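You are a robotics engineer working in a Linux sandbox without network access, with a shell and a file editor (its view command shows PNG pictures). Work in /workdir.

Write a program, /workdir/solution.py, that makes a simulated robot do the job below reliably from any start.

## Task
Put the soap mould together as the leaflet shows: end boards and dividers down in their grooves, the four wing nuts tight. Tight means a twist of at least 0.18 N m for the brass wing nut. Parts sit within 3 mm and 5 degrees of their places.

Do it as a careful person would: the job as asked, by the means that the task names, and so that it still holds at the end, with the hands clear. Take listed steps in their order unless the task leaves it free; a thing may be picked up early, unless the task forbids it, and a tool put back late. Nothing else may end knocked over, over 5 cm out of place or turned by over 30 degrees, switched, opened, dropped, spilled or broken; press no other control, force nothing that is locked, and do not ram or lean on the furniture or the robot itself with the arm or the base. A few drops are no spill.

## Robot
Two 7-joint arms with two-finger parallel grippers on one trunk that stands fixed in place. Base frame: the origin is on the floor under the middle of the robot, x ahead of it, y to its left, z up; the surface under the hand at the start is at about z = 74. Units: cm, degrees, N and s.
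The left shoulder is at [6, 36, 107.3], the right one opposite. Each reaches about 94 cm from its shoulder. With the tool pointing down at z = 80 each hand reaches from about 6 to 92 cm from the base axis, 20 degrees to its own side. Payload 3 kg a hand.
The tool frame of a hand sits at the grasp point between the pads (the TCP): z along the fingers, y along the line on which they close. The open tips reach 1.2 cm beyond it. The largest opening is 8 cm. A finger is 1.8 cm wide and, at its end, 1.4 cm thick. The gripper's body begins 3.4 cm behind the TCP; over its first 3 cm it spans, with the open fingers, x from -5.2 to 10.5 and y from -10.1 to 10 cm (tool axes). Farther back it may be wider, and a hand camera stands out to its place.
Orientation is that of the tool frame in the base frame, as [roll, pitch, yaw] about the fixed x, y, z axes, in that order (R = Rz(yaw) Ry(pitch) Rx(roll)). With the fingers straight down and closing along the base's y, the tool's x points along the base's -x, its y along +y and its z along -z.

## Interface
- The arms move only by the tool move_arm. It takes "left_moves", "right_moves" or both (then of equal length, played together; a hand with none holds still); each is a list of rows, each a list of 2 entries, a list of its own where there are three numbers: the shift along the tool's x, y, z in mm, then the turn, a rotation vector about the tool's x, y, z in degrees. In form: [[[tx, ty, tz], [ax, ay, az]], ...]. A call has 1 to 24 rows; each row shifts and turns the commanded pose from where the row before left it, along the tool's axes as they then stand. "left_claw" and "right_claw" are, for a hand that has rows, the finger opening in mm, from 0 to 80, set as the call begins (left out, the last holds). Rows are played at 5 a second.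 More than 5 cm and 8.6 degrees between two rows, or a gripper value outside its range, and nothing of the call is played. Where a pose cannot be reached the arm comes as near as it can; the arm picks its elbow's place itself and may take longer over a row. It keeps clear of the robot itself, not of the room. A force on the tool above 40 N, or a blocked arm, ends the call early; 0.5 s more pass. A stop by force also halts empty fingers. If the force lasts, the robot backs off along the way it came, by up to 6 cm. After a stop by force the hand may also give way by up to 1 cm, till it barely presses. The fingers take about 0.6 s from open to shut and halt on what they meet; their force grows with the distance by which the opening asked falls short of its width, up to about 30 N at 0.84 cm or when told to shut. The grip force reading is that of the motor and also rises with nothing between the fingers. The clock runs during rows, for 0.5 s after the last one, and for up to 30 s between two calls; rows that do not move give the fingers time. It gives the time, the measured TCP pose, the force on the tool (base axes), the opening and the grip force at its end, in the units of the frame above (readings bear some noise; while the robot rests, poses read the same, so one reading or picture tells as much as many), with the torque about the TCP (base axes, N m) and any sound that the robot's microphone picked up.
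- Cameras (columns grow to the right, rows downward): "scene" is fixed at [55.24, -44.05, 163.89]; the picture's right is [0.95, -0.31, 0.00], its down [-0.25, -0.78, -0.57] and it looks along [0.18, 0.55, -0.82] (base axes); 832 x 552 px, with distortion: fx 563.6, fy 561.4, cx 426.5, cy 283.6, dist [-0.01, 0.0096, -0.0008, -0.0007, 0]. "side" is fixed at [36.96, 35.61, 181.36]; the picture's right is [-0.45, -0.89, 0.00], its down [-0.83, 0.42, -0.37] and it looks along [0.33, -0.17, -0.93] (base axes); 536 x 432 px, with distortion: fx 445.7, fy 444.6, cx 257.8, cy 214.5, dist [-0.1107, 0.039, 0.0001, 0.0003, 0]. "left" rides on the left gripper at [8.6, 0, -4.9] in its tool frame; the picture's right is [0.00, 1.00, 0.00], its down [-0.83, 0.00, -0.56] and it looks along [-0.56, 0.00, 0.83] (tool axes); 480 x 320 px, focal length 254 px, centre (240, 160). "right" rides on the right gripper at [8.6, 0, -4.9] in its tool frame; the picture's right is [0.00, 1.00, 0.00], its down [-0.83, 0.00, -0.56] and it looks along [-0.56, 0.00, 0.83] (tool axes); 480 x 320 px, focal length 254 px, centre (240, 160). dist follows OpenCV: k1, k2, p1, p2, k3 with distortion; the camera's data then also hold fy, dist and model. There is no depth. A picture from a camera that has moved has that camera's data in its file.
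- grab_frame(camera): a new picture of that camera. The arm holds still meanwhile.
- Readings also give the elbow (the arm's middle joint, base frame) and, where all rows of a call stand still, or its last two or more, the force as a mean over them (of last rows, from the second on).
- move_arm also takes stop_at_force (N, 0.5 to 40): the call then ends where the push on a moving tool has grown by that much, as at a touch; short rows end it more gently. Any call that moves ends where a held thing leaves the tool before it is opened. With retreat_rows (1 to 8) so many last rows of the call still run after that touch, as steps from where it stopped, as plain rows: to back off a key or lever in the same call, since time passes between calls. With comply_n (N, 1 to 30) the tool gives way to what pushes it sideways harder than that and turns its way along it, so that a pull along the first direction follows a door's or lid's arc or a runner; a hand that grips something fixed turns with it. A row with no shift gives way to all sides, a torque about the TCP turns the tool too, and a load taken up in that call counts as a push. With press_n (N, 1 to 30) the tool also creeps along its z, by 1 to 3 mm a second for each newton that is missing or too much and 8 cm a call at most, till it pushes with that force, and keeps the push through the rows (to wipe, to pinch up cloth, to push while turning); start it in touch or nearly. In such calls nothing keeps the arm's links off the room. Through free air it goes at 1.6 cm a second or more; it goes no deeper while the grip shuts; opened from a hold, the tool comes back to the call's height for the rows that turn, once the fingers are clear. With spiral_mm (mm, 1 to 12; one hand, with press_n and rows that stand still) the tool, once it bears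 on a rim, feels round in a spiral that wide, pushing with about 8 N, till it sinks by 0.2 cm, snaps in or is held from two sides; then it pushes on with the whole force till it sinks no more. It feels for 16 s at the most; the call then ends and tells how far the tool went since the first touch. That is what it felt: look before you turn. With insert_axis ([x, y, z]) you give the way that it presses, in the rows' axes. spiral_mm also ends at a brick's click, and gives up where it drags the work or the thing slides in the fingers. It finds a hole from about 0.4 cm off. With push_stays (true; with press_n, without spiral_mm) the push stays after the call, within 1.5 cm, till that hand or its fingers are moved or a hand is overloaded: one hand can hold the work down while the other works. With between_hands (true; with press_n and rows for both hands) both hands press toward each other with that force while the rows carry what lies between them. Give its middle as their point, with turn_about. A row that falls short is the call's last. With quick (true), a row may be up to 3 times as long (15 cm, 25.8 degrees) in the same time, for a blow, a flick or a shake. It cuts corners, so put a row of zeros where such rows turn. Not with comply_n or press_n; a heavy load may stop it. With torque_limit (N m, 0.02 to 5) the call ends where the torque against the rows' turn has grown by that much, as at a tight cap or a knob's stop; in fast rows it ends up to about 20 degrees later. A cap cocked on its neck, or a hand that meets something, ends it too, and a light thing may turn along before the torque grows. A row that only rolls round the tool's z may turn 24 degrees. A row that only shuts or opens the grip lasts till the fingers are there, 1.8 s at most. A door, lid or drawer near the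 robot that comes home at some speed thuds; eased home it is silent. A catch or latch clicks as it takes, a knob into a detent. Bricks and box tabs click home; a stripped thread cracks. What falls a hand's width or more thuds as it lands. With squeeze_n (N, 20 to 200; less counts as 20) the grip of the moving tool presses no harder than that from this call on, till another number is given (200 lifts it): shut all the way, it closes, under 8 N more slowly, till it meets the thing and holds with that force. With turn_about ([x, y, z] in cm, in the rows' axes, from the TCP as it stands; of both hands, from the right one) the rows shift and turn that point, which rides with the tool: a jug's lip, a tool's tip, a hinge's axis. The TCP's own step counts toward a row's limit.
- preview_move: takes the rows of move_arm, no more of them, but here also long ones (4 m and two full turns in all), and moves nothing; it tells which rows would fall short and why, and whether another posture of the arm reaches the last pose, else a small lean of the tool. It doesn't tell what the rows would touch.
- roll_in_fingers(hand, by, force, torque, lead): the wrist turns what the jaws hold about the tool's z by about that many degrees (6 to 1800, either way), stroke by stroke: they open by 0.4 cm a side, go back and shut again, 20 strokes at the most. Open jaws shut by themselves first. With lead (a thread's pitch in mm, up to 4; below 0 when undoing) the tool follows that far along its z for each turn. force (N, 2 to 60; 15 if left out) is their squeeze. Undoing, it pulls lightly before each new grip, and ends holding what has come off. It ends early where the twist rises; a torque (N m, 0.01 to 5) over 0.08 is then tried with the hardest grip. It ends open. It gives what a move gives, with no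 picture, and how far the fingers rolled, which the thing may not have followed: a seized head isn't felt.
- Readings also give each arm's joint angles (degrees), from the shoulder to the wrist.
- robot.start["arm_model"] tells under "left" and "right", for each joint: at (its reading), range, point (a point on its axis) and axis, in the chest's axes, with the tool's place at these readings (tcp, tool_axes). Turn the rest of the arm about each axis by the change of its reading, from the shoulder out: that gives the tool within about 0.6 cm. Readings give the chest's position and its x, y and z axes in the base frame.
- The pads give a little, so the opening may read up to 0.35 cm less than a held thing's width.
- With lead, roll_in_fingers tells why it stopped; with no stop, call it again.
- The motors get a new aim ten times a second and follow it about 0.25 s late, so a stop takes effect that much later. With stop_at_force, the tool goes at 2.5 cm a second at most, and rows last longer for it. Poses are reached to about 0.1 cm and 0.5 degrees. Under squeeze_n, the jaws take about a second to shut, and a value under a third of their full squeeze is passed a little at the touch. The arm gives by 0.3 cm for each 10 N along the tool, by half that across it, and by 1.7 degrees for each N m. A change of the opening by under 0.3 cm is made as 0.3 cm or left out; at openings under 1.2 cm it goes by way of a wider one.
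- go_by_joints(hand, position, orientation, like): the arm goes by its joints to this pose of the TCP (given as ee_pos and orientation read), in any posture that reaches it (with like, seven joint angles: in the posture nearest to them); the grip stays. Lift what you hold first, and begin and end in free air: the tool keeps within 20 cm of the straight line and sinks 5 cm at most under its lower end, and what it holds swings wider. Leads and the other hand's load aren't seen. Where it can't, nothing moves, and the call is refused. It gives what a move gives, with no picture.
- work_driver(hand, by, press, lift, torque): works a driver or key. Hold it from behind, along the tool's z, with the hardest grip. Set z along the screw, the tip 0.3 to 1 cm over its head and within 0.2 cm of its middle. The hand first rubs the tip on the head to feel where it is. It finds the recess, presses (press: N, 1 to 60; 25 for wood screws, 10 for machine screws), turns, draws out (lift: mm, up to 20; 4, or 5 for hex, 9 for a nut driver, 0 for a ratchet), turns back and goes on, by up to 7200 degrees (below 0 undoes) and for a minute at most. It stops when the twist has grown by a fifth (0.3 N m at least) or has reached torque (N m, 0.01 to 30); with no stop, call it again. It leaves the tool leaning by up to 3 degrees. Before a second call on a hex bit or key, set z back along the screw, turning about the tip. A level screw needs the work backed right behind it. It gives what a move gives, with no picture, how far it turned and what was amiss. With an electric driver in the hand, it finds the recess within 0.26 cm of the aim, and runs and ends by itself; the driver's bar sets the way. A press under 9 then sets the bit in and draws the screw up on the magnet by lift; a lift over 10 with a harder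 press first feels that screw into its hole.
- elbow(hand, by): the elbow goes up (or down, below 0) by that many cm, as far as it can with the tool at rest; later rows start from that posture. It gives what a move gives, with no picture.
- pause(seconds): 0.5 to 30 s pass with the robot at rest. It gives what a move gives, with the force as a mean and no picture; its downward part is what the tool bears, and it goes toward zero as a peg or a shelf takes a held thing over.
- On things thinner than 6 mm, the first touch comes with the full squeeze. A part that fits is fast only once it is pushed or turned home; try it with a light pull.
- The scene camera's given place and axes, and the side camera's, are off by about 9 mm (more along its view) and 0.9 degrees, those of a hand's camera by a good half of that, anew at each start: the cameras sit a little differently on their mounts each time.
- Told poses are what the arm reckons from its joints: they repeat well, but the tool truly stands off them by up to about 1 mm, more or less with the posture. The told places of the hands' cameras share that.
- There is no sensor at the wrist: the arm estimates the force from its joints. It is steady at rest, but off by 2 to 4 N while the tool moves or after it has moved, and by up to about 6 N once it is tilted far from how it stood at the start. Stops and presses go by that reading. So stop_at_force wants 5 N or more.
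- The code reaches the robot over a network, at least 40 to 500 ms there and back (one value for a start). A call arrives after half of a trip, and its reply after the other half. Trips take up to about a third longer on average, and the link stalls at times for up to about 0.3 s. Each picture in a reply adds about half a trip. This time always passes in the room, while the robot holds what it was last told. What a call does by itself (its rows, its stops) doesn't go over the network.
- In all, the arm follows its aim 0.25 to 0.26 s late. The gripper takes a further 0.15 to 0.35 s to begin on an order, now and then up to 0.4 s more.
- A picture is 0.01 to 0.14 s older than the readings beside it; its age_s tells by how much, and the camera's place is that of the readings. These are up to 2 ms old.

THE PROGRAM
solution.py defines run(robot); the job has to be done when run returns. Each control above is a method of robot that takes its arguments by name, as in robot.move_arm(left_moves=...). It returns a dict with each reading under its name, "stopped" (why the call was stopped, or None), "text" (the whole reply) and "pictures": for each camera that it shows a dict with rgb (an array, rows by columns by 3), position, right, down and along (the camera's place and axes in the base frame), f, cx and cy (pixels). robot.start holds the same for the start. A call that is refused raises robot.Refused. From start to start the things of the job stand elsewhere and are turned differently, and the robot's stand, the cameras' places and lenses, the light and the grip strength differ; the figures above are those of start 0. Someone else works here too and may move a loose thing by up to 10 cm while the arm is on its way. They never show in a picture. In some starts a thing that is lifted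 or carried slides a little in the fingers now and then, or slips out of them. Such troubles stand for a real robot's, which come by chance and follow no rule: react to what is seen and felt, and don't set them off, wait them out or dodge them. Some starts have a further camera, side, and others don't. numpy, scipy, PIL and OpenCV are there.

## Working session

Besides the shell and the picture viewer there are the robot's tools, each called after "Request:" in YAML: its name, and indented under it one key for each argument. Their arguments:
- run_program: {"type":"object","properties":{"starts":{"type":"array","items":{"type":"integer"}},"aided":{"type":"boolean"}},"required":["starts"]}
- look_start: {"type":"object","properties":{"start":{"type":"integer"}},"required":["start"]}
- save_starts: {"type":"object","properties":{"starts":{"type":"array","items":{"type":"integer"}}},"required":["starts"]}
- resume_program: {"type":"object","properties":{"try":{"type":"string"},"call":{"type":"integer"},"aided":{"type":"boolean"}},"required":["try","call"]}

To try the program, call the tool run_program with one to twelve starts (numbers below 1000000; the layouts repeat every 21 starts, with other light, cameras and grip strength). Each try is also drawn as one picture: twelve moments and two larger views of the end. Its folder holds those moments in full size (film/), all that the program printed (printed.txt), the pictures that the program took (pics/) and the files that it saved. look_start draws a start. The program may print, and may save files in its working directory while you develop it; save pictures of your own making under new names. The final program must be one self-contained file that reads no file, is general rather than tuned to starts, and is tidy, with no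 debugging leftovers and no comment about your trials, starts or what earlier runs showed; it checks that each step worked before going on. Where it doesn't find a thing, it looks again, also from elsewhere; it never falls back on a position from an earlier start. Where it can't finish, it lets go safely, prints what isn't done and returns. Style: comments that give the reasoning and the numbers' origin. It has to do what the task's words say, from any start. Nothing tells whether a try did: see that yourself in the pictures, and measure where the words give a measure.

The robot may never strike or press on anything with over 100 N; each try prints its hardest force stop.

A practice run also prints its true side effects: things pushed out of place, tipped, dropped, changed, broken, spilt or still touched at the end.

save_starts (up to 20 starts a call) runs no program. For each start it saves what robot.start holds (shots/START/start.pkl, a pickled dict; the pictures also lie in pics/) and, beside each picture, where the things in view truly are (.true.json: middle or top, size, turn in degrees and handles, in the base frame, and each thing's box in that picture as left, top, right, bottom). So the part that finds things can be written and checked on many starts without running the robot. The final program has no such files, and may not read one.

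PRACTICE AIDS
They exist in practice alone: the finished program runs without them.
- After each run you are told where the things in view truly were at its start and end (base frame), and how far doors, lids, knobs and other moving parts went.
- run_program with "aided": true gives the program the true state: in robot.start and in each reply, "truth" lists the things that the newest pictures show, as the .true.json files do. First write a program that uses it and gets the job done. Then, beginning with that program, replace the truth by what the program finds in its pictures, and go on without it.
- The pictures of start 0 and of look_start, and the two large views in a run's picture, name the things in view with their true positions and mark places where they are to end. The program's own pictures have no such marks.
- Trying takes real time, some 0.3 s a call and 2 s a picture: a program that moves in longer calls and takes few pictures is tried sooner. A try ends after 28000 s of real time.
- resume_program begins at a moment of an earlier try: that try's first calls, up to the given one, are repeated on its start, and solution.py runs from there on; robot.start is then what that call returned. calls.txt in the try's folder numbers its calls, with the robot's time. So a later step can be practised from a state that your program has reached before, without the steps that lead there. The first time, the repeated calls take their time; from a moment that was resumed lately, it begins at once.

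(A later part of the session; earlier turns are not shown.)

Request:
run_program:
  starts: [0,2,3,4]

```text
start 0: the program ran to its end; ended at 1275 s after 795 calls; force stops 1, the hardest at 40 N; side effects: none; picture: runs/031_start0/film.png
truly, at the start (base frame, cm): mould base middle [69.6, 13.1, 77.8], turned -40.0 degrees; mould side middle [75.0, 48.7, 76.6], turned 3.0 degrees; mould side middle [71.6, 65.2, 76.6], turned -174.0 degrees; end board middle [68.3, -9.6, 77.4], turned -63.0 degrees; mould divider middle [70.0, -13.2, 78.3], turned -63.0 degrees; mould divider middle [71.8, -16.8, 78.3], turned -63.0 degrees; mould divider middle [73.6, -20.3, 78.3], turned -63.0 degrees; mould divider middle [75.4, -23.9, 78.3], turned -63.0 degrees; end board middle [77.2, -27.5, 77.4], turned -63.0 degrees; brass wing nut middle [83.1, 39.7, 74.6], turned -178.0 degrees; brass wing nut middle [67.0, 55.1, 74.6], turned 113.0 degrees; brass wing nut middle [76.8, 34.1, 74.6], turned -100.0 degrees; brass wing nut middle [91.5, 13.3, 74.6], turned 28.0 degrees; slotted block middle [72.7, -18.5, 75.2], turned -63.0 degrees
truly, at the end (base frame, cm): mould base middle [64.8, 11.4, 77.8], turned -60.0 degrees; mould side middle [68.9, 13.7, 78.4], turned 120.0 degrees; mould side middle [60.7, 9.1, 78.4], turned -60.0 degrees; end board middle [59.8, 20.4, 78.4], turned -61.0 degrees; mould divider middle [61.9, 16.7, 79.3], turned -60.0 degrees; mould divider middle [63.9, 13.1, 79.3], turned -60.0 degrees; mould divider middle [65.9, 9.6, 79.3], turned -60.0 degrees; mould divider middle [67.8, 6.1, 79.3], turned -60.0 degrees; end board middle [69.9, 2.5, 78.4], turned -60.0 degrees; brass wing nut middle [77.6, 16.4,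 74.6], turned -11.0 degrees; brass wing nut middle [75.3, 2.6, 82.0], turned 45.0 degrees; brass wing nut middle [75.7, 34.1, 74.6], turned -92.0 degrees; brass wing nut middle [91.5, 13.3, 74.6], turned 28.0 degrees
Looking again: the base is not where it was. (53)
Looking again: the divider is not right down. (256)
Looking again: the left arm did not get to [74.2 18.3 77.3]: stopped in row 4 (left hand): the held thing left the tool; the commanded pose is now the measured one. (302)
Looking again: the wing nut did not come tight. (462)
Looking again: the fingers missed the wing nut. (542)
Looking again: no hand can take a wing nut. (637)
Looking again: no hand can take a wing nut. (676)
Looking again: no hand can take a wing nut. (715)
Looking again: no hand can take a wing nut. (753)
Looking again: no hand can take a wing nut. (791)
Not done: 3 wing nut(s) not tight. (795)

start 2: the program ran to its end; ended at 3609 s after 2320 calls; force stops 0; side effects: none; picture: runs/031_start2/film.png
truly, at the start (base frame, cm): mould base middle [68.7, 16.4, 77.8], turned 9.0 degrees; mould side middle [70.5, 42.9, 76.6], turned 174.0 degrees; mould side middle [79.3, 53.6, 76.6], turned -1.0 degrees; end board middle [78.2, -7.6, 77.4], turned -81.0 degrees; mould divider middle [78.8, -11.5, 78.3], turned -81.0 degrees; mould divider middle [79.4, -15.5, 78.3], turned -81.0 degrees; mould divider middle [80.0, -19.4, 78.3], turned -81.0 degrees; mould divider middle [80.7, -23.4, 78.3], turned -81.0 degrees; end board middle [81.3, -27.3, 77.4], turned -81.0 degrees; brass wing nut middle [73.2, 33.1, 74.6], turned 50.0 degrees; brass wing nut middle [77.6, 1.4, 74.6], turned -114.0 degrees; brass wing nut middle [70.9, 64.9, 74.6], turned 38.0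 degrees; brass wing nut middle [79.4, 30.0, 74.6], turned -164.0 degrees
truly, at the end (base frame, cm): mould base middle [62.2, 2.8, 77.8], turned 86.0 degrees; mould side middle [57.6, 3.1, 78.4], turned -94.0 degrees; mould side middle [67.0, 2.4, 78.4], turned 86.0 degrees; end board middle [63.2, 13.0, 78.4], turned -94.0 degrees; mould divider middle [62.9, 8.7, 79.3], turned -94.0 degrees; mould divider middle [62.6, 4.7, 79.3], turned -95.0 degrees; mould divider middle [62.1, 0.7, 79.3], turned -94.0 degrees; mould divider middle [61.9, -3.3, 79.3], turned -95.0 degrees; end board middle [61.6, -7.5, 78.4], turned -94.0 degrees; brass wing nut middle [73.2, 33.1, 74.6], turned 50.0 degrees; brass wing nut middle [76.0, 14.0, 75.0], turned -30.0 degrees; brass wing nut middle [70.9, 64.9, 74.6], turned 38.0 degrees; brass wing nut middle [79.4, 30.0, 74.6], turned -164.0 degrees
Looking again: the wing nuts are not all on. (558)
Looking again: the wing nuts are not all on. (911)
Looking again: the wing nuts are not all on. (1262)
Looking again: the wing nuts are not all on. (1614)
Looking again: the wing nuts are not all on. (1965)
Looking again: the wing nuts are not all on. (2316)
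Not done: 4 wing nut(s) not tight. (2320)

start 3: the program ran to its end; ended at 538 s after 305 calls; force stops 0; side effects: mould base is still touched; mould base does not stay where it was left; picture: runs/031_start3/film.png
truly, at the start (base frame, cm): mould base middle [77.4, -6.5, 77.8], turned 27.0 degrees; mould side middle [72.4, 26.5, 76.6], turned 3.0 degrees; mould side middle [74.1, 34.0, 76.6], turned -8.0 degrees; end board middle [79.4, -25.3, 77.4], turned -121.0 degrees; mould divider middle [77.4, -28.7, 78.3], turned -121.0 degrees; mould divider middle [75.3, -32.1, 78.3], turned -121.0 degrees; mould divider middle [73.3, -35.6, 78.3], turned -121.0 degrees; mould divider middle [71.2, -39.0, 78.3], turned -121.0 degrees; end board middle [69.2, -42.4, 77.4], turned -121.0 degrees; brass wing nut middle [91.8, 27.0, 74.6], turned 160.0 degrees; brass wing nut middle [89.3, 14.8, 74.6], turned 136.0 degrees; brass wing nut middle [78.4, 11.8, 74.6], turned -46.0 degrees; brass wing nut middle [68.9, 10.3, 74.6], turned -98.0 degrees; slotted block middle [74.3, -33.9, 75.2], turned -121.0 degrees
truly, at the end (base frame, cm): mould base middle [73.0, -60.1, 90.9], turned -19.0 degrees; mould side middle [72.4, 26.5, 76.6], turned 3.0 degrees; mould side middle [74.1, 34.0, 76.6], turned -8.0 degrees; end board middle [65.9, -32.9, 77.4], turned -115.0 degrees; mould divider middle [65.4, -37.2, 78.3], turned -115.0 degrees; mould divider middle [63.6, -40.9, 78.3], turned -115.0 degrees; mould divider middle [61.9, -44.6, 78.3], turned -115.0 degrees; mould divider middle [60.2, -48.2, 78.3], turned -115.0 degrees; end board middle [58.6, -51.6, 77.4], turned -115.0 degrees; brass wing nut middle [91.8, 27.0, 74.6],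 turned 160.0 degrees; brass wing nut middle [89.3, 14.8, 74.6], turned 136.0 degrees; brass wing nut middle [77.4, 16.7, 75.0], turned 148.0 degrees; brass wing nut middle [63.0, 17.1, 74.6], turned -139.0 degrees; slotted block middle [62.8, -42.6, 75.2], turned -115.0 degrees
Looking again: the base is not where it was. (82)
Looking again: the base is not where it was. (136)
Looking again: the base is not where it was. (187)
Looking again: the base was not found. (225)
Looking again: the base was not found. (264)
Looking again: the base was not found. (302)
Not done: 2 side(s) not in place, 2 end board(s) not in place, 4 divider(s) not in place, 4 wing nut(s) not tight. (305)

start 4: the program ran to its end; ended at 2792 s after 1586 calls; force stops 0; side effects: none; picture: runs/031_start4/film.png
truly, at the start (base frame, cm): mould base middle [75.2, 5.7, 77.8], turned 15.0 degrees; mould side middle [70.1, 41.2, 76.6], turned 2.0 degrees; mould side middle [72.4, 46.7, 76.6], turned -2.0 degrees; end board middle [78.9, -10.4, 77.4], turned -115.0 degrees; mould divider middle [77.2, -14.0, 78.3], turned -115.0 degrees; mould divider middle [75.5, -17.7, 78.3], turned -115.0 degrees; mould divider middle [73.8, -21.3, 78.3], turned -115.0 degrees; mould divider middle [72.1, -24.9, 78.3], turned -115.0 degrees; end board middle [70.5, -28.6, 77.4], turned -115.0 degrees; brass wing nut middle [86.0, 31.4, 74.6], turned 131.0 degrees; brass wing nut middle [68.5, 55.2, 74.6], turned -14.0 degrees; brass wing nut middle [64.0, 28.2, 74.6], turned -29.0 degrees; brass wing nut middle [75.2, 22.8, 74.6], turned 120.0 degrees; slotted block middle [74.7, -19.5, 75.2], turned -115.0 degrees
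truly, at the end (base frame, cm): mould base middle [60.7, -6.3, 77.8], turned 34.0 degrees; mould side middle [58.0, -2.4, 78.4], turned -146.0 degrees; mould side middle [63.3, -10.1, 78.4], turned 34.0 degrees; end board middle [69.3, -0.6, 78.4], turned -146.0 degrees; mould divider middle [65.7, -3.0, 79.3], turned -146.0 degrees; mould divider middle [62.4, -5.2, 79.3], turned -146.0 degrees; mould divider middle [59.1, -7.4, 79.3], turned -145.0 degrees; mould divider middle [55.7, -9.7, 79.3], turned -145.0 degrees; end board middle [52.2, -12.1, 78.4], turned -146.0 degrees; brass wing nut middle [52.7, -17.3, 82.0], turned 104.0 degrees; brass wing nut middle [59.3, 8.2, 74.7], turned -10.0 degrees; brass wing nut middle [58.4, 9.4, 74.7], turned 51.0 degrees; brass wing nut middle [47.4, -9.5, 82.0], turned 16.0 degrees
Looking again: the divider is not right down. (214)
Looking again: the wing nut did not come tight. (433)
Looking again: the wing nut did not come tight. (541)
Looking again: the wing nut did not come tight. (658)
Looking again: the left arm did not get to [60.8 14.5 77.8]: stopped in row 4 (left hand): the held thing left the tool; the commanded pose is now the measured one. (705)
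Looking again: the base could not be brought within reach. (853)
Looking again: the left arm did not get to [68.4 54.9 81.3]: None. (1024)
Looking again: the wing nut did not come tight. (1193)
Looking again: the left arm did not get to [62.  13.  77.6]: stopped in row 6 (left hand): the held thing left the tool; the commanded pose is now the measured one. (1293)
Looking again: the left arm did not get to [59.9 15.9 77.6]: stopped in row 18 (left hand): the held thing left the tool; the commanded pose is now the measured one. (1408)
Looking again: the left hand met something at [58.7  9.3 75.6]. (1452)
Looking again: the left hand met something at [58.8  9.2 75.7]. (1496)
Looking again: the left hand met something at [58.8  9.4 75.7]. (1539)
Looking again: the left hand met something at [58.7  9.2 75.7]. (1582)
Not done: 2 wing nut(s) not tight. (1586)
```

```bash
cd /workdir; cat > dev/lg <<'E'
#!/bin/bash
# lg run from to : log lines between call numbers
awk -v a=$2 -v b=$3 '{ if ($1 ~ /^[0-9]+$/) n=$1; else if ($1=="==") n=$3; if (n>=a && n<=b) print }' /workdir/runs/$1/log.txt | grep -v "travel<survey\|^  add \|^  brass" | sed 's/ q\[[^]]*\]//; s/  */ /g; s/\[ /[/g; s/ \]/]/g; s/stopped in row/row/; s/travel</t</; s/move</m</' | cut -c1-${4:-170}
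E
chmod +x dev/lg; dev/lg 031_start3 36 190
```

```text
 base [77.5 -6. 74.] [0.97]
survey 39 took 6.1 [('base', None, [77.3, -6.4, 77.9]), ('slotted block', None, [74.3, -33.8, 75.2]), ('end board', None, [69.1, -42.3, 77.4]), ('divider', None, [71.2, -
== move_nut 39 t=59.3 ['wing nut']
== take 39 t=59.3 ['right', 'wing nut']
40 t72.4 l park<use n11 p[61.98 56.01 99.98] e[-0.02 0.01 -0.02] F[-1.3 -0.1 0.8] Tz-0.24 o8.0
41 t77.0 r t<close_on n20 p[68.62 10.36 81.53] e[-0.01 -0.02 -0.08] F[-0.1 -1. 0.6] Tz-0.07 o4.8
 fit wing nut share 0.98 [69.84 10.23 74.93] r[73.62 -87.12 -67.29] d[-0.04 0.03 -0.18] [2.7 9.34 -0.14]
43 t78.3 r m<close_on n2 p[68.62 10.39 79.58] e[-0.07 0. -0.06] F[0.7 -0.7 0.4] Tz-0.11 o4.8
44 t80.9 r m<lower n10 p[68.63 10.4 75.59] e[-0.06 0.01 -0.05] F[0.4 -1.7 1.2] Tz-0.01 o4.8
45 t83.2 r grip<close_on n6 p[68.63 10.4 75.59] e[-0.06 0.01 -0.05] F[0.6 -1.8 0.4] Tz-0.03 o3.71
47 t88.6 r t<put_down n23 p[64.36 15.27 77.73] e[-0.06 -0.06 -0.05] F[-0.1 1.6 1.4] Tz0.12 o3.71
 fit wing nut held share 0.93 [-0.91 0.02 1.04] r[-73.89 74.13 -66.08] d[0. 0.02 0.] [0.11 -0. -0.09]
49 t90.5 r m<lower n5 p[64.38 15.29 75.84] e[-0.02 -0.03 0.05] F[0.4 1.6 5.] Tz0.08 o3.71
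51 t92.3 r grip<release n4 p[64.36 15.3 75.73] e[-0.04 -0.02 -0.06] F[0.5 0.5 1.7] Tz0.02 o4.81
52 t93.8 r m<release n4 p[64.32 15.27 82.62] e[-0.08 -0.05 -0.17] F[-0.1 0.9 0.8] Tz-0.13 o4.81
 fit wing nut share 0.96 [63.54 16.51 75.02] r[62.76 24.52 35.5] d[0.18 0.08 -0.01] [-0.62 0.99 4.89]
 fit wing nut share 0.98 [63.56 16.49 75.22] r[64.64 25.55 34.87] d[0.19 0.07 0.19] [-10.96 -6.69 4.97]
 fit wing nut share 0.78 [63.4 16.68 74.27] r[22.15 -51.75 -131.78] d[0.59 -0.5 0.27] [-32.97 -28.83 3.48]
== move_nut 53 t=93.8 ['wing nut']
== take 53 t=93.8 ['left', 'wing nut']
54 t101.4 r park<use n20 p[61.97 -56.03 100.04] e[-0.03 -0.03 0.04] F[0.8 -1. 0.] Tz-0.07 o4.81
55 t105.1 l t<close_on n15 p[78.18 11.53 81.6] e[-0.05 -0.06 -0.02] F[-1.7 1.1 -0.6] Tz-0.32 o4.8
 fit wing nut share 0.95 [79.21 12.49 74.95] r[99.6 -41.37 -32.41] d[0.06 0.02 -0.14] [-6.62 4.61 0.03]
57 t106.5 l m<close_on n2 p[78.29 11.68 79.57] e[-0.04 -0.01 -0.07] F[-2.8 -0.8 0.1] Tz-0.18 o4.8
58 t109.0 l m<lower n9 p[78.3 11.67 75.66] e[-0.03 -0.02 0.02] F[-2.2 1.1 0.1] Tz-0.14 o4.8
59 t111.2 l grip<close_on n6 p[78.3 11.67 75.64] e[-0.03 -0.01 -0.01] F[-2.2 1.2 0.] Tz-0.15 o3.71
62 t119.3 l t<put_down n33 p[77.56 17.23 77.78] e[0.03 -0.03 -0.02] F[-4.2 1.5 0.3] Tz-0.51 o3.71
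 fit wing nut held share 0.97 [-0.89 -0. 1.1] r[-74.13 73.79 -66.16] d[-0. -0. -0.01] [-0.14 -0. 0.14]
64 t121.4 l m<lower n6 p[77.57 17.26 75.86] e[0.03 -0. 0.06] F[-2.4 0.1 0.2] Tz-0.36 o3.71
66 t123.4 l grip<release n4 p[77.55 17.25 75.8] e[0. -0.01 -0.] F[-2.4 0.4 -0.2] Tz-0.34 o4.81
67 t124.9 l m<release n4 p[77.56 17.32 82.73] e[0.01 0.06 -0.07] F[-2.1 1.4 -0.1] Tz-0.41 o4.81
 fit wing nut share 1.00 [88.77 14.08 75.04] r[61.43 -25.35 -38.69] d[-0.06 0.06 0.02] [-1.14 0.19 -7.93]
 fit wing nut share 1.00 [88.63 14.11 75.27] r[62.97 -24.42 -38.98] d[-0.21 0.08 0.24] [-11.02 10.16 -7.43]
 fit wing nut share 0.50 [89.42 14.34 74.] r[4.83 6.99 147.25] d[0.03 -0.45 0.] [-3.85 5.04 3.44]
 fit wing nut share 1.00 [91.6 26.15 75.04] r[64.63 -11.19 -17.32] d[-0.2 0.09 0.01] [-0.69 0.12 -7.53]
 fit wing nut share 1.00 [91.39 26.01 75.25] r[66.52 -11.06 -17.48] d[-0.41 -0.06 0.23] [-13.24 4.18 -7.43]
 fit wing nut share 0.32 [91.94 26.75 74.] r[-2.92 -5.05 174.42] d[-0.06 -0.23 0.] [3.1 -2.25 6.52]
 fit wing nut share 0.27 [77.92 17.04 74.84] r[99.43 -30.1 -21.93] d[-0.04 -0.13 -0.19] [-9.94 5.04 3.3]
 fit wing nut share 0.28 [77.93 17.08 75.04] r[96.53 -28.11 -22.18] d[-0.04 -0.1 0.01] [-0.07 -1.25 4.45]
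 fit wing nut share 0.96 [77.45 16.66 73.98] r[-1.81 3.06 -32.17] d[0.03 0.24 -0.02] [-0.76 3.42 3.82]
== steer_base 68 t=124.9 ['right', 180]
69 t133.2 l park<use n23 p[61.99 56.04 100.04] e[-0.01 0.04 0.04] F[0.2 -0.9 -0.8] Tz-0.15 o4.81
70 t136.2 r t<steer_base n12 p[65.89 -12.12 89.4] e[-0.01 -0.01 -0.03] F[0.1 -1.9 0.1] Tz-0.1 o5.12
 fit base share 1.00 [77.33 -6.39 73.97] r[0. 0. 26.55] d[-0.02 0.01 -0.06] [0. 0. 0.01]
72 t137.6 r m<steer_base n2 p[65.83 -12.1 83.88] e[-0.05 0.01 0.01] F[0.3 -0.8 1.6] Tz-0.13 o5.12
73 t139.6 r m<lower n7 p[65.82 -12.09 81.35] e[-0.06 0.02 -0.02] F[0.9 -1.4 1.3] Tz-0.05 o5.12
74 t141.0 r grip<steer_base n2 p[65.82 -12.1 81.36] e[-0.06 0. -0.01] F[0.8 -1.3 1.3] Tz-0.04 o5.91
75 t142.5 r grip<steer_base n2 p[65.8 -12.07 81.36] e[-0.08 0.03 -0.01] F[0. -0.1 0.9] Tz0.01 o6.27
76 t148.3 r grip<steer_base n2 p[65.8 -12.09 81.36] e[-0.08 0.01 -0.01] F[0.6 -1. 0.9] Tz0.04 o6.67
77 t154.2 r grip<steer_base n2 p[65.75 -12.09 81.36] e[-0.13 0.01 -0.01] F[-2. -1.2 -1.1] Tz-0.17 o7.1
78 t155.8 r steer_base<g n5 p[67.5 -15.56 81.47] e[-0.05 0.12 0.07] F[0.1 3.9 -0.3] Tz-0.06 o7.95
 fit base share 0.40 [77.23 -6.96 74.01] r[0. 0. 41.71] d[1. -0.75 0.01] [0. 0. -5.19]
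80 t157.8 r grip<steer_base n4 p[67.43 -15.69 81.37] e[-0.12 -0.01 -0.03] F[-0.7 1.2 0.5] Tz-0.1 o4.97
81 t159.3 r m<steer_base n4 p[67.46 -15.73 89.41] e[-0.09 -0.05 0.01] F[1.2 0.1 -0.8] Tz-0.09 o4.95
 fit base share 0.37 [76.27 -6.17 74.] r[0. 0. 44.92] d[0.05 0.05 0.] [0. 0. -1.98]
Looking again: the base is not where it was.
== let_go 82 t=159.3 []
85 t160.9 r m<let_go n2 p[67.47 -15.81 91.75] e[-0.02 -0.06 -0.05] F[1.5 -1. -0.3] Tz-0.19 o4.95
== survey 85 t=160.9 []
102 t189.0 r park<use n11 p[62.08 -56.04 100.] e[0.08 -0.04 -0.] F[1.8 -0.7 0.] Tz-0.17 o7.95
 base [76.22 -6.22 74.] [0.31 0.2 0.16 0.12]
 base [78.5 -8.5 74.] [0.97 0.53 0.46 0.3]
survey 120 took 7.9 [('base', None, [78.5, -8.4, 77.8]), ('slotted block', None, [74.3, -33.8, 75.2]), ('end board', None, [69.1, -42.3, 77.3]), ('divider', None, [71.1, 
== steer_base 120 t=214.4 ['right', 180]
121 t227.4 l park<use n11 p[61.99 56.07 99.89] e[-0.01 0.07 -0.11] F[-0.5 -0.1 0.5] Tz0.01 o8.0
122 t230.3 r t<steer_base n11 p[69.46 -17.35 89.34] e[0.01 0.09 -0.06] F[0.1 -2. -0.5] Tz-0.05 o4.95
 fit base share 1.00 [78.53 -8.43 73.96] r[0. 0. 44.9] d[0.01 -0.03 -0.03] [0. 0. 0.02]
124 t231.6 r m<steer_base n2 p[69.49 -17.45 83.83] e[0.03 0.01 -0.03] F[1. -1.7 0.9] Tz-0.07 o4.95
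125 t233.4 r m<lower n6 p[69.49 -17.45 81.35] e[0.03 0.01 -0.01] F[0.9 -0.8 1.1] Tz-0.03 o4.95
126 t234.8 r grip<steer_base n2 p[69.48 -17.45 81.36] e[0.03 0.01 -0.] F[1. -0.8 1.2] Tz-0.06 o5.88
127 t236.3 r grip<steer_base n2 p[69.5 -17.47 81.35] e[0.05 -0.01 -0.01] F[1. -1.4 0.9] Tz-0.07 o6.25
128 t242.1 r grip<steer_base n2 p[69.49 -17.48 81.35] e[0.04 -0.02 -0.01] F[1. -1.5 0.] Tz-0.19 o6.65
129 t248.0 r grip<steer_base n2 p[69.49 -17.5 81.35] e[0.04 -0.04 -0.01] F[0.7 -3.3 1.9] Tz-0.15 o7.1
130 t249.6 r steer_base<g n5 p[67.74 -17.72 81.35] e[-0.05 -0.11 -0.05] F[1.6 -1.4 -2.] Tz-0.32 o7.08
 fit base share 1.00 [75.48 -7.54 73.93] r[0. 0. 52.13] d[0. 0.08 -0.07] [0. 0. -0.47]
132 t251.5 r steer_base<g n5 p[66.76 -17.69 81.34] e[0.01 -0.05 -0.06] F[0.8 -1.2 -0.9] Tz-0.18 o7.96
 fit base share 0.31 [71.22 -6.79 74.] r[0. 0. 67.06] d[0.74 -1.35 -0.] [0. 0. -5.94]
134 t253.6 r grip<steer_base n4 p[66.75 -17.57 81.41] e[0. 0.06 0.02] F[0. 1.6 -0.5] Tz-0.19 o4.98
135 t255.0 r m<steer_base n4 p[66.74 -17.68 89.34] e[-0.01 -0.05 -0.05] F[0.4 -1.7 -0.2] Tz-0.22 o4.96
 fit base share 0.26 [69.67 -6.51 74.02] r[0. 0. 69.03] d[-0.8 -1.07 0.02] [0. 0. -3.97]
Looking again: the base is not where it was.
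== let_go 136 t=255.0 []
139 t256.7 r m<let_go n2 p[66.73 -17.64 91.78] e[-0.05 0.01 -0.02] F[0.9 -1.4 -0.8] Tz-0.22 o4.96
== survey 139 t=256.7 []
156 t283.4 r park<use n11 p[61.95 -56.01 100.09] e[-0.05 -0.01 0.09] F[1.3 -0.2 -0.1] Tz-0.14 o7.96
 base [70.47 -5.44 74.] [0.31 0.18 0.2 0.12]
 base [73.5 -8. 74.] [0.94 0.47 0.45 0.27]
survey 174 took 8.1 [('base', None, [73.3, -7.9, 77.9]), ('slotted block', None, [74.3, -33.8, 75.2]), ('end board', None, [69.1, -42.3, 77.3]), ('divider', None, [71.2, 
== steer_base 174 t=308.7 ['right', 180]
175 t322.0 l park<use n11 p[61.99 55.99 99.93] e[-0.01 -0.01 -0.07] F[-0.3 -1.2 1.] Tz-0.13 o8.0
177 t326.9 r t<steer_base n10 p[68.62 -19.78 89.36] e[-0.06 0.08 -0.06] F[0.9 -1.7 -0.6] Tz-0.23 o4.96
 fit base share 0.93 [73.32 -7.89 73.98] r[0. 0. 68.99] d[0.05 0.02 -0.03] [0. 0. 0.]
179 t328.1 r m<steer_base n2 p[68.71 -19.81 83.91] e[-0.02 0.03 0.03] F[0.2 -0.5 0.5] Tz-0.11 o4.96
180 t330.2 r m<lower n7 p[68.71 -19.85 81.39] e[-0.02 -0.01 0.01] F[0. -1.2 1.] Tz0.0 o4.96
181 t331.4 r grip<steer_base n2 p[68.7 -19.85 81.39] e[-0.04 -0.01 0.01] F[-0.3 -1. 1.2] Tz0.0 o5.88
182 t332.8 r grip<steer_base n2 p[68.76 -19.87 81.39] e[0.02 -0.03 0.01] F[-2.1 -3.4 1.2] Tz-0.04 o6.26
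183 t338.7 r grip<steer_base n2 p[68.74 -19.88 81.38] e[0. -0.04 -0.] F[-1. -1.7 0.8] Tz-0.14 o6.67
184 t344.5 r grip<steer_base n2 p[68.68 -19.84 81.37] e[-0.06 0. -0.01] F[-0.3 -3.1 0.4] Tz-0.2 o7.41
185 t346.5 r grip<steer_base n4 p[68.76 -19.9 81.34] e[0.02 -0.06 -0.04] F[1. -3.6 0.7] Tz-0.03 o5.03
186 t348.0 r m<steer_base n4 p[68.76 -19.88 89.22] e[0.02 -0.04 -0.16] F[-0.2 -1.3 -4.9] Tz-0.02 o5.0
 fit base share 0.00 [73.09 -7.3 73.98] r[0. 0. 68.58] d[-0.23 0.59 -0.] [0. 0. -0.41]
Looking again: the base is not where it was.
== let_go 187 t=348.0 []
190 t349.6 r m<let_go n2 p[68.63 -19.81 91.71] e[-0.07 -0.03 -0.09] F[-0.3 -1.5 -6.8] Tz-0.07 o5.0
== survey 190 t=349.6 []
```

View /workdir/runs/031_start3/film.png

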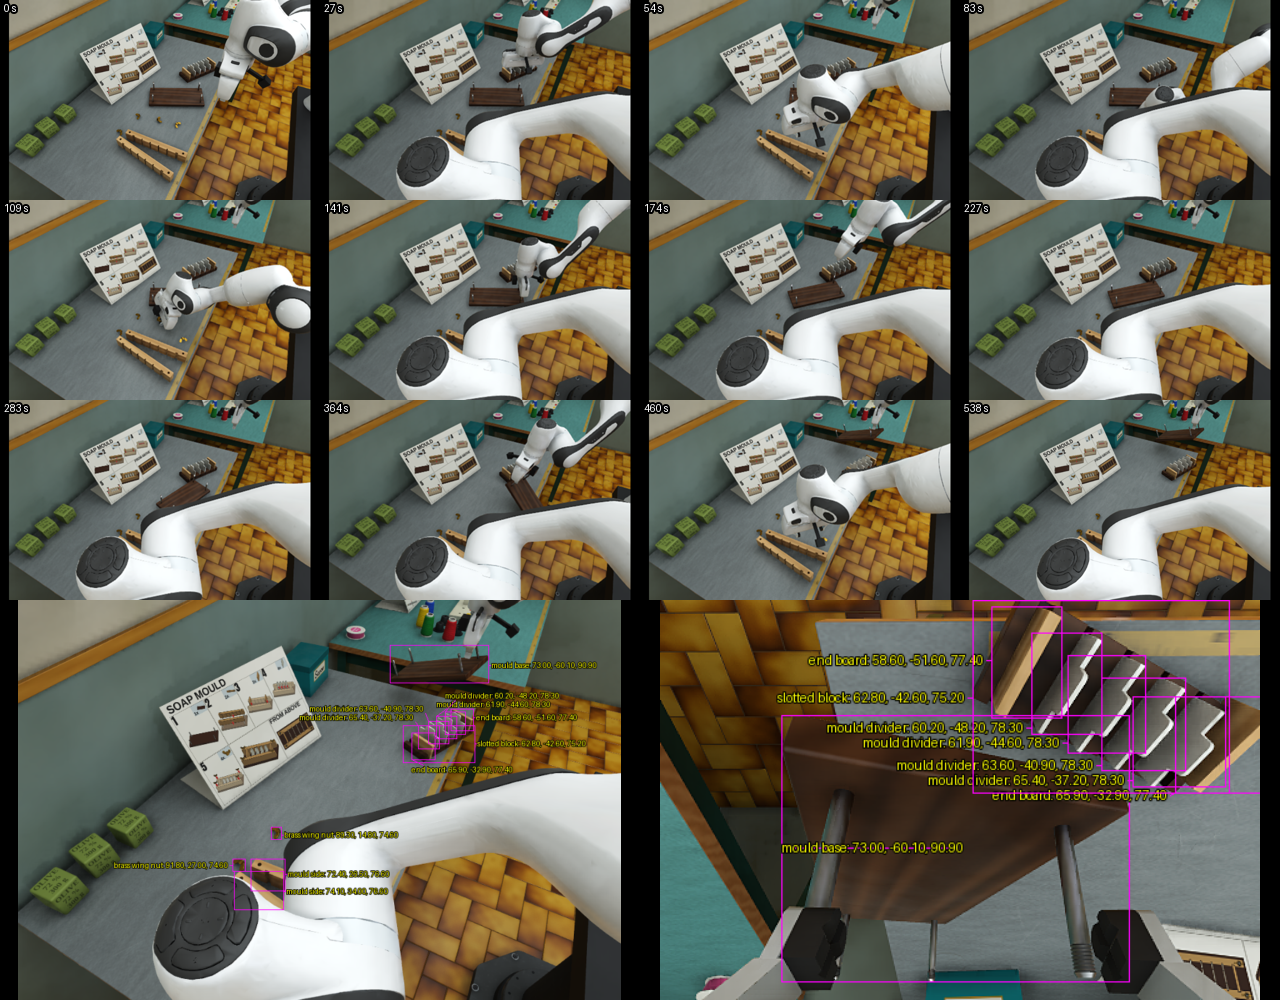

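```bash
cd /workdir; dev/lg 031_start0 244 256; echo ...; dev/lg 031_start0 295 302;  echo ...; dev/lg 031_start0 340 462 | grep -v "grip<\|roll<"
```

```text
244 t346.6 r m<line_up n2 p[60.96 15.46 87.55] e[0.28 -0. -0.14] F[0.9 -2.5 0.9] Tz-0.05 o0.41
 fit divider held share 0.98 [-0.1 -0.02 6.32] r[-0.03 0.06 89.99] d[0. -0.02 0.] [-0.06 -0. -0.01]
 fit base+7 share 0.92 [64.24 10.33 73.89] r[0. 0. 124.47] d[-0.02 0.01 0.01] [0. 0. -0.01]
 fit side share 0.98 [68.16 13.07 75.74] r[0.05 0.01 124.31] d[0. -0. 0.] [-0. -0. -0.01]
 fit side share 0.88 [60.36 7.76 75.74] r[-0.01 -0.01 -55.53] d[0.01 -0.01 0.] [0. -0. 0.01]
 line_up [0.06 0.09 0.03]
246 t348.0 r m<line_up n2 p[60.94 15.37 87.55] e[0.27 -0.03 -0.16] F[0.8 -1.6 0.4] Tz0.1 o0.41
 fit divider held share 0.96 [-0.1 -0.01 6.33] r[-0.01 0.05 89.97] d[0. -0.01 0.] [-0.04 -0. -0.03]
 fit base+7 share 0.93 [64.23 10.34 73.88] r[0. 0. 124.48] d[-0. 0.01 -0.01] [0. 0. 0.01]
 fit side share 0.98 [68.16 13.08 75.74] r[0.05 0.01 124.32] d[0. 0. 0.] [-0. -0. -0.]
 fit side share 0.89 [60.36 7.77 75.73] r[-0.01 -0.01 -55.51] d[0. 0. 0.] [-0. 0. 0.01]
 line_up [0.02 0.08 0.04]
248 t349.3 r m<line_up n2 p[61.01 15.44 87.62] e[0.33 0. -0.13] F[-0.1 -1.4 0.2] Tz-0.1 o0.41
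249 t351.1 r m<insert n6 p[60.94 15.42 86.98] e[0.26 -0.02 -0.12] F[0.4 -0.1 0.7] Tz0.07 o0.41
251 t354.6 r m<insert n14 p[60.99 15.46 82.04] e[0.31 0.02 -0.05] F[2.3 -1.3 4.1] Tz0.05 o0.41
253 t356.2 r grip<release n4 p[60.99 15.46 81.96] e[0.31 0.02 -0.14] F[1.6 -1.1 0.7] Tz0.04 o1.59
254 t357.8 r m<release n4 p[60.97 15.42 88.95] e[0.29 -0.02 -0.15] F[0.1 -0.3 -0.7] Tz-0.17 o1.59
 fit side share 1.00 [68.14 13.09 75.74] r[0.05 0.01 124.33] d[-0.02 0. 0.] [0. 0. 0.01]
 fit side share 0.93 [60.34 7.76 75.73] r[-0.01 -0.01 -55.52] d[-0.02 -0.01 0.] [-0. 0. -0.]
 fit divider share 1.00 [60.93 15.45 75.95] r[-0.09 -0.09 124.55] d[0.08 0.07 0.22] [0.03 -0.1 0.22]
Looking again: the divider is not right down.
== let_go 256 t=357.8 []
...
== mount_sides 295 t=412.7 []
== insert_boards 295 t=412.7 ['end board']
== insert_boards 295 t=412.7 ['divider']
== fit_nuts 295 t=412.7 []
== move_nut 295 t=412.7 ['wing nut']
== move_nut 295 t=412.7 ['wing nut']
== take 295 t=412.7 ['left', 'wing nut']
296 t422.5 l t<close_on n15 p[76.49 34.27 81.38] e[0.02 0.02 0.05] F[-2.2 -0.6 -1.] Tz0.01 o4.81
 fit wing nut share 0.86 [77.74 33.96 75.18] r[52.13 42.72 71.92] d[-0.02 -0.06 0.05] [0.5 -1.51 0.2]
298 t423.4 l m<close_on n1 p[76.52 34.19 79.45] e[0.07 0.01 0.11] F[-1.1 0.1 -1.6] Tz0.08 o4.81
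299 t425.8 l m<lower n9 p[76.48 34.17 75.41] e[0.03 -0.01 0.07] F[-0.6 0.8 0.1] Tz0.09 o4.81
300 t427.9 l grip<close_on n6 p[76.49 34.16 75.41] e[0.03 -0.01 0.07] F[-0.6 0.7 0.1] Tz0.09 o3.73
302 t429.1 l t<put_down n26 p[76.51 34.18 83.23] e[2.28 15.9 5.92] F[-1.6 0.2 -1.8] Tz-0.16 o1.73 STOP row 4 (left hand): the held thing left the tool; the comman
Looking again: the left arm did not get to [74.2 18.3 77.3]: row 4 (left hand): the held thing left the tool; the commanded pose is now the measured one.
== let_go 302 t=429.1 []
...
 base [64.29 10.59 73.91] [0.68 0.82 0.82 0.85]
survey 343 took 6.0 [('base', None, [64.3, 10.6, 77.8]), ('side', 0, [68.2, 13.3, 78.3]), ('side', 1, [60.4, 7.9, 78.3]), ('divider', 1, [67.7, 5.6, 79.2]), ('divider', 2
== mount_sides 343 t=485.9 []
== insert_boards 343 t=485.9 ['end board']
== insert_boards 343 t=485.9 ['divider']
== fit_nuts 343 t=485.9 []
== move_nut 343 t=485.9 ['wing nut']
== move_nut 343 t=485.9 ['wing nut']
== move_nut 343 t=485.9 ['wing nut']
== take 343 t=485.9 ['left', 'wing nut']
345 t501.1 l t<close_on n34 p[67.32 55.38 81.69] e[0.01 0.03 0.08] F[-3.1 -0.2 0.] Tz0.1 o4.81
 fit wing nut share 0.96 [65.91 54.73 74.96] r[60.69 -40.36 -57.93] d[-0.21 -0.14 -0.12] [4.55 -5.79 0.01]
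347 t502.0 l m<close_on n1 p[67.09 55.24 79.66] e[0.05 0.07 0.01] F[-2.9 0.8 -0.9] Tz0.14 o4.81
348 t504.4 l m<lower n9 p[67.13 55.17 75.73] e[0.09 -0. 0.08] F[-2. 0.9 0.9] Tz0.17 o4.81
352 t515.6 l t<put_down n39 p[72.54 22.81 78.01] e[0.02 -0.01 0.1] F[-4.3 1.6 0.6] Tz0.42 o3.73
 fit wing nut held share 1.00 [-0.91 -0. 1.18] r[-70.65 70.64 -68.39] d[0. -0. 0.] [-0. 0. 0.01]
354 t517.4 l m<lower n5 p[72.56 22.76 76.03] e[0.04 -0.07 0.12] F[-3.8 2.7 2.1] Tz0.54 o3.73
357 t520.4 l m<release n4 p[72.53 22.81 83.] e[0.01 -0.01 0.1] F[-3.1 1.4 -0.6] Tz0.1 o4.83
 fit wing nut share 0.25 [72.12 22.49 74.86] r[27.87 128.85 99.98] d[-0.09 0.16 -0.17] [8.84 -3.65 -0.22]
 fit wing nut share 0.28 [72.11 22.45 75.05] r[23.26 127.67 106.83] d[-0.1 0.13 0.02] [-0.87 1.41 4.18]
 fit wing nut share 0.82 [72.59 22.81 73.98] r[2.23 -2.06 149.42] d[-0. -0.37 -0.02] [1.83 1.3 -6.55]
== move_nut 358 t=520.4 ['wing nut']
== take 358 t=520.4 ['left', 'wing nut']
359 t524.4 l t<close_on n13 p[72.67 22.77 81.89] e[0.05 0.01 0.11] F[-2.1 1. 0.8] Tz0.14 o4.83
 fit wing nut share 1.00 [72.52 22.87 73.99] r[2.27 -2.04 150.7] d[-0.07 0.06 0.01] [-0. -0. 1.28]
361 t525.3 l m<close_on n1 p[72.56 22.83 79.91] e[0. 0.02 0.12] F[-1.2 0.1 -0.3] Tz0.08 o4.83
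362 t527.7 l m<lower n9 p[72.58 22.84 75.97] e[0.02 0.03 0.18] F[-2.5 0.3 0.5] Tz0.12 o4.83
365 t533.5 l t<put_down n15 p[74.01 18.01 78.14] e[-0.02 -0.01 0.17] F[-0.6 0.1 -0.9] Tz0.04 o3.75
 fit wing nut held share 1.00 [-0.13 -0.03 1.96] r[4.06 -3.75 -90.] d[-0. -0.03 -0.] [0.2 0. -0.05]
367 t535.6 l m<lower n6 p[74.07 18.01 76.07] e[0.05 -0.03 0.1] F[-1.3 -0.3 0.6] Tz0.1 o3.75
370 t538.8 l m<release n4 p[74.06 18.13 83.04] e[0.04 0.08 0.08] F[-3.1 1.4 -0.3] Tz-0.04 o4.83
 fit wing nut share 0.80 [73.48 17.59 75.11] r[55.88 -31.79 -55.56] d[-0.09 0.07 0.08] [-1.25 4.51 -1.12]
 fit wing nut share 0.86 [73.34 17.5 75.35] r[57.1 -31.75 -55.33] d[-0.23 -0.02 0.32] [-7.76 16.92 -0.55]
 fit wing nut share 1.00 [74.06 17.91 74.] r[-0.33 -1.67 118.73] d[-0.32 -0.07 0.] [1.06 -0.94 -1.26]
== take 371 t=538.8 ['left', 'wing nut']
373 t546.6 l t<close_on n29 p[74.02 17.91 81.91] e[-0. 0.02 0.1] F[-1.8 -1.8 -0.2] Tz0.1 o4.83
 fit wing nut share 1.00 [73.98 17.9 73.99] r[-0.34 -1.67 118.14] d[-0.07 -0.02 -0.01] [0. -0. -0.59]
375 t547.6 l m<close_on n1 p[73.99 17.89 79.96] e[0.03 0.03 0.17] F[-0.6 0.2 -1.] Tz-0.04 o4.83
376 t550.0 l m<lower n9 p[73.95 17.85 75.93] e[-0.01 -0.01 0.14] F[-1.9 -0.5 -1.] Tz0.2 o4.83
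== start_thread 378 t=552.1 ['left', 0]
380 t560.4 l t<over_mould n35 p[75.42 2.64 86.18] e[0.02 0.01 0.12] F[-1.1 3.6 -1.5] Tz-0.01 o3.73
 fit base+8 share 0.94 [64.27 10.64 73.99] r[0. 0. 124.7] d[-0.02 0.07 0.07] [0. 0. 0.34]
 fit wing nut held share 1.00 [-0.03 -0. 1.94] r[-0.04 -0.01 90.02] d[-0. -0. -0.] [-0.01 -0. 0.02]
 fit base+8 share 0.94 [64.26 10.62 74.] r[0. 0. 124.78] d[-0.01 -0.02 0.01] [0. 0. 0.08]
 line_up [0.04 0.17 2.24]
383 t562.0 l m<line_up n2 p[75.36 2.82 83.96] e[-0.06 0.03 0.14] F[-0.7 0.2 -1.6] Tz0.0 o3.75
 fit wing nut held share 0.93 [-0.02 -0.01 1.96] r[-0.05 0.02 90.05] d[0.01 -0.01 0.02] [-0.05 0.01 0.05]
 fit base+8 share 0.96 [64.3 10.63 74.02] r[0. 0. 124.75] d[0.04 0.01 0.03] [0. 0. -0.03]
 line_up [0.04 0.02 0.04]
385 t564.1 l m<start_thread n6 p[75.42 2.7 83.52] e[-0.01 -0.1 0.35] F[-2.2 -0.4 2.1] Tz0.18 o3.73
388 t573.1 l screw<start_thread n38 p[75.43 2.7 83.37] e[-0.01 -0.07 0.3] F[-4.9 0.5 3.6] Tz0.13 o3.73
 sank 0.12736201489981624
390 t573.9 l m<start_thread n1 p[75.43 2.71 83.38] e[-0.01 -0.05 -0.01] F[-2.4 -0.6 -1.8] Tz0.07 o3.73
393 t577.0 l m<release n4 p[75.45 2.81 90.59] e[0.01 0.05 0.2] F[-1.8 0.6 -2.7] Tz-0.14 o4.83
 fit wing nut share 0.99 [75.42 2.73 81.55] r[-0.06 0.02 53.47] d[-0. -0.03 0.13] [0. 0.03 0.01]
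== screw_down 394 t=577.0 ['left', 0]
396 t585.5 l t<screw_down n35 p[75.41 2.71 88.68] e[-0.02 -0.01 0.18] F[-2.1 -0.1 -1.8] Tz-0.03 o4.83
 fit base+9 share 0.95 [64.29 10.61 74.02] r[0. 0. 124.65] d[-0.01 -0.02 -0.01] [0. 0. -0.1]
 fit wing nut share 0.99 [75.45 2.73 81.51] r[0.01 -0.06 52.93] d[0.05 0.05 -0.04] [0.1 -0.04 -0.44]
399 t587.3 l t<screw_down n4 p[75.42 2.75 85.62] e[-0.03 0.02 0.12] F[-1.7 -1.1 0.] Tz0.03 o4.83
400 t589.5 l m<lower n8 p[75.45 2.73 82.64] e[-0. -0. 0.14] F[-1.4 0.1 0.6] Tz0.15 o4.83
402 t597.6 l screw<screw_down n23 p[75.42 2.7 82.58] e[-0.04 -0.03 0.08] F[-1.5 -0.9 0.6] Tz0.22 o1.46
 twist 0.04000000000000001 180.19965093370655 True
406 t611.9 l screw<screw_down n23 p[75.43 2.71 82.54] e[-0.03 -0.02 0.04] F[-0.9 -2. -0.3] Tz0.04 o1.46
 twist 0.06 179.8 True
410 t624.4 l screw<screw_down n23 p[75.46 2.7 82.55] e[0. -0.03 0.05] F[-3.2 -1.1 -1.3] Tz0.09 o1.46
 twist 0.03 179.8997381999476 True
414 t637.7 l screw<screw_down n23 p[75.42 2.7 82.58] e[-0.04 -0.03 0.08] F[-1.4 -1.2 -1.2] Tz0.1 o1.46
 twist 0.14 179.59965093370658 True
418 t650.3 l screw<screw_down n23 p[75.45 2.69 82.61] e[-0.01 -0.04 0.11] F[-2. 0.1 -0.8] Tz0.08 o1.43
 twist 0.08 180.2000872665069 True
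422 t661.9 l screw<screw_down n23 p[75.41 2.69 82.6] e[-0.05 -0.04 0.1] F[-0.9 -2. -1.] Tz0.14 o1.4
 twist 0.17 180.59973819994764 True
426 t673.8 l screw<screw_down n23 p[75.42 2.74 82.6] e[-0.04 0.01 0.1] F[-0.7 1.2 -1.2] Tz0.04 o1.4
 twist -0.010000000000000002 180.10104720100696 True
430 t686.7 l screw<screw_down n23 p[75.39 2.71 82.59] e[-0.07 -0.02 0.09] F[-0.5 0.6 -1.6] Tz0.12 o1.38
 twist 0.13999999999999999 180.199476400294 True
434 t700.0 l screw<screw_down n23 p[75.42 2.69 82.71] e[-0.04 -0.04 0.21] F[-2.3 0.4 -1.4] Tz0.02 o1.3 STOP row 23 (left hand): the torque grew by the amount asked; th
 twist -0.02 178.60000000000002 False
438 t707.9 l screw<screw_down n23 p[75.41 2.69 82.7] e[-0.01 0. -0.01] F[-0.8 0.5 -1.5] Tz0.08 o1.27 STOP row 3 (left hand): the torque grew by the amount asked; the
 twist -0.09999999999999999 8.6999127334931 False
442 t713.8 l screw<screw_down n23 p[75.41 2.69 82.73] e[0. 0. 0.03] F[-1.9 -0.3 -2.9] Tz0.12 o1.27 STOP row 2 (left hand): the torque grew by the amount asked; the
 twist 0.0 4.000000000000021 False
446 t719.6 l screw<screw_down n23 p[75.42 2.69 82.75] e[0.01 0. 0.02] F[-0.9 -0.3 -1.8] Tz0.03 o1.27 STOP row 2 (left hand): the torque grew by the amount asked; the
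 twist -0.020000000000000004 3.3998254668532653 False
450 t725.5 l screw<screw_down n23 p[75.43 2.71 82.77] e[0.01 0.02 0.02] F[-1.7 0.8 -2.4] Tz0.16 o1.27 STOP row 2 (left hand): the torque grew by the amount asked; the
 twist 0.13 3.200174533146729 False
454 t731.6 l screw<screw_down n23 p[75.42 2.71 82.78] e[-0.01 0. 0.01] F[-3. 0.2 -2.6] Tz0.21 o1.27 STOP row 2 (left hand): the torque grew by the amount asked; the
 twist 0.15 2.1999999999999886 False
458 t737.3 l screw<screw_down n23 p[75.42 2.71 82.79] e[0. 0. 0.01] F[-1.1 2.2 -0.5] Tz0.25 o1.27 STOP row 2 (left hand): the torque grew by the amount asked; the
 twist 0.07999999999999999 2.4000000000000092 False
461 t741.4 l m<screw_down n4 p[75.43 2.82 89.69] e[0.01 0.11 -0.1] F[-2.6 -0.9 -0.8] Tz0.1 o4.97
 fit wing nut share 0.95 [75.46 2.68 81.06] r[-0.05 -0.13 55.74] d[0.01 -0.06 0.06] [0. -0.14 10.54]
Looking again: the wing nut did not come tight.
== let_go 462 t=741.4 []
```

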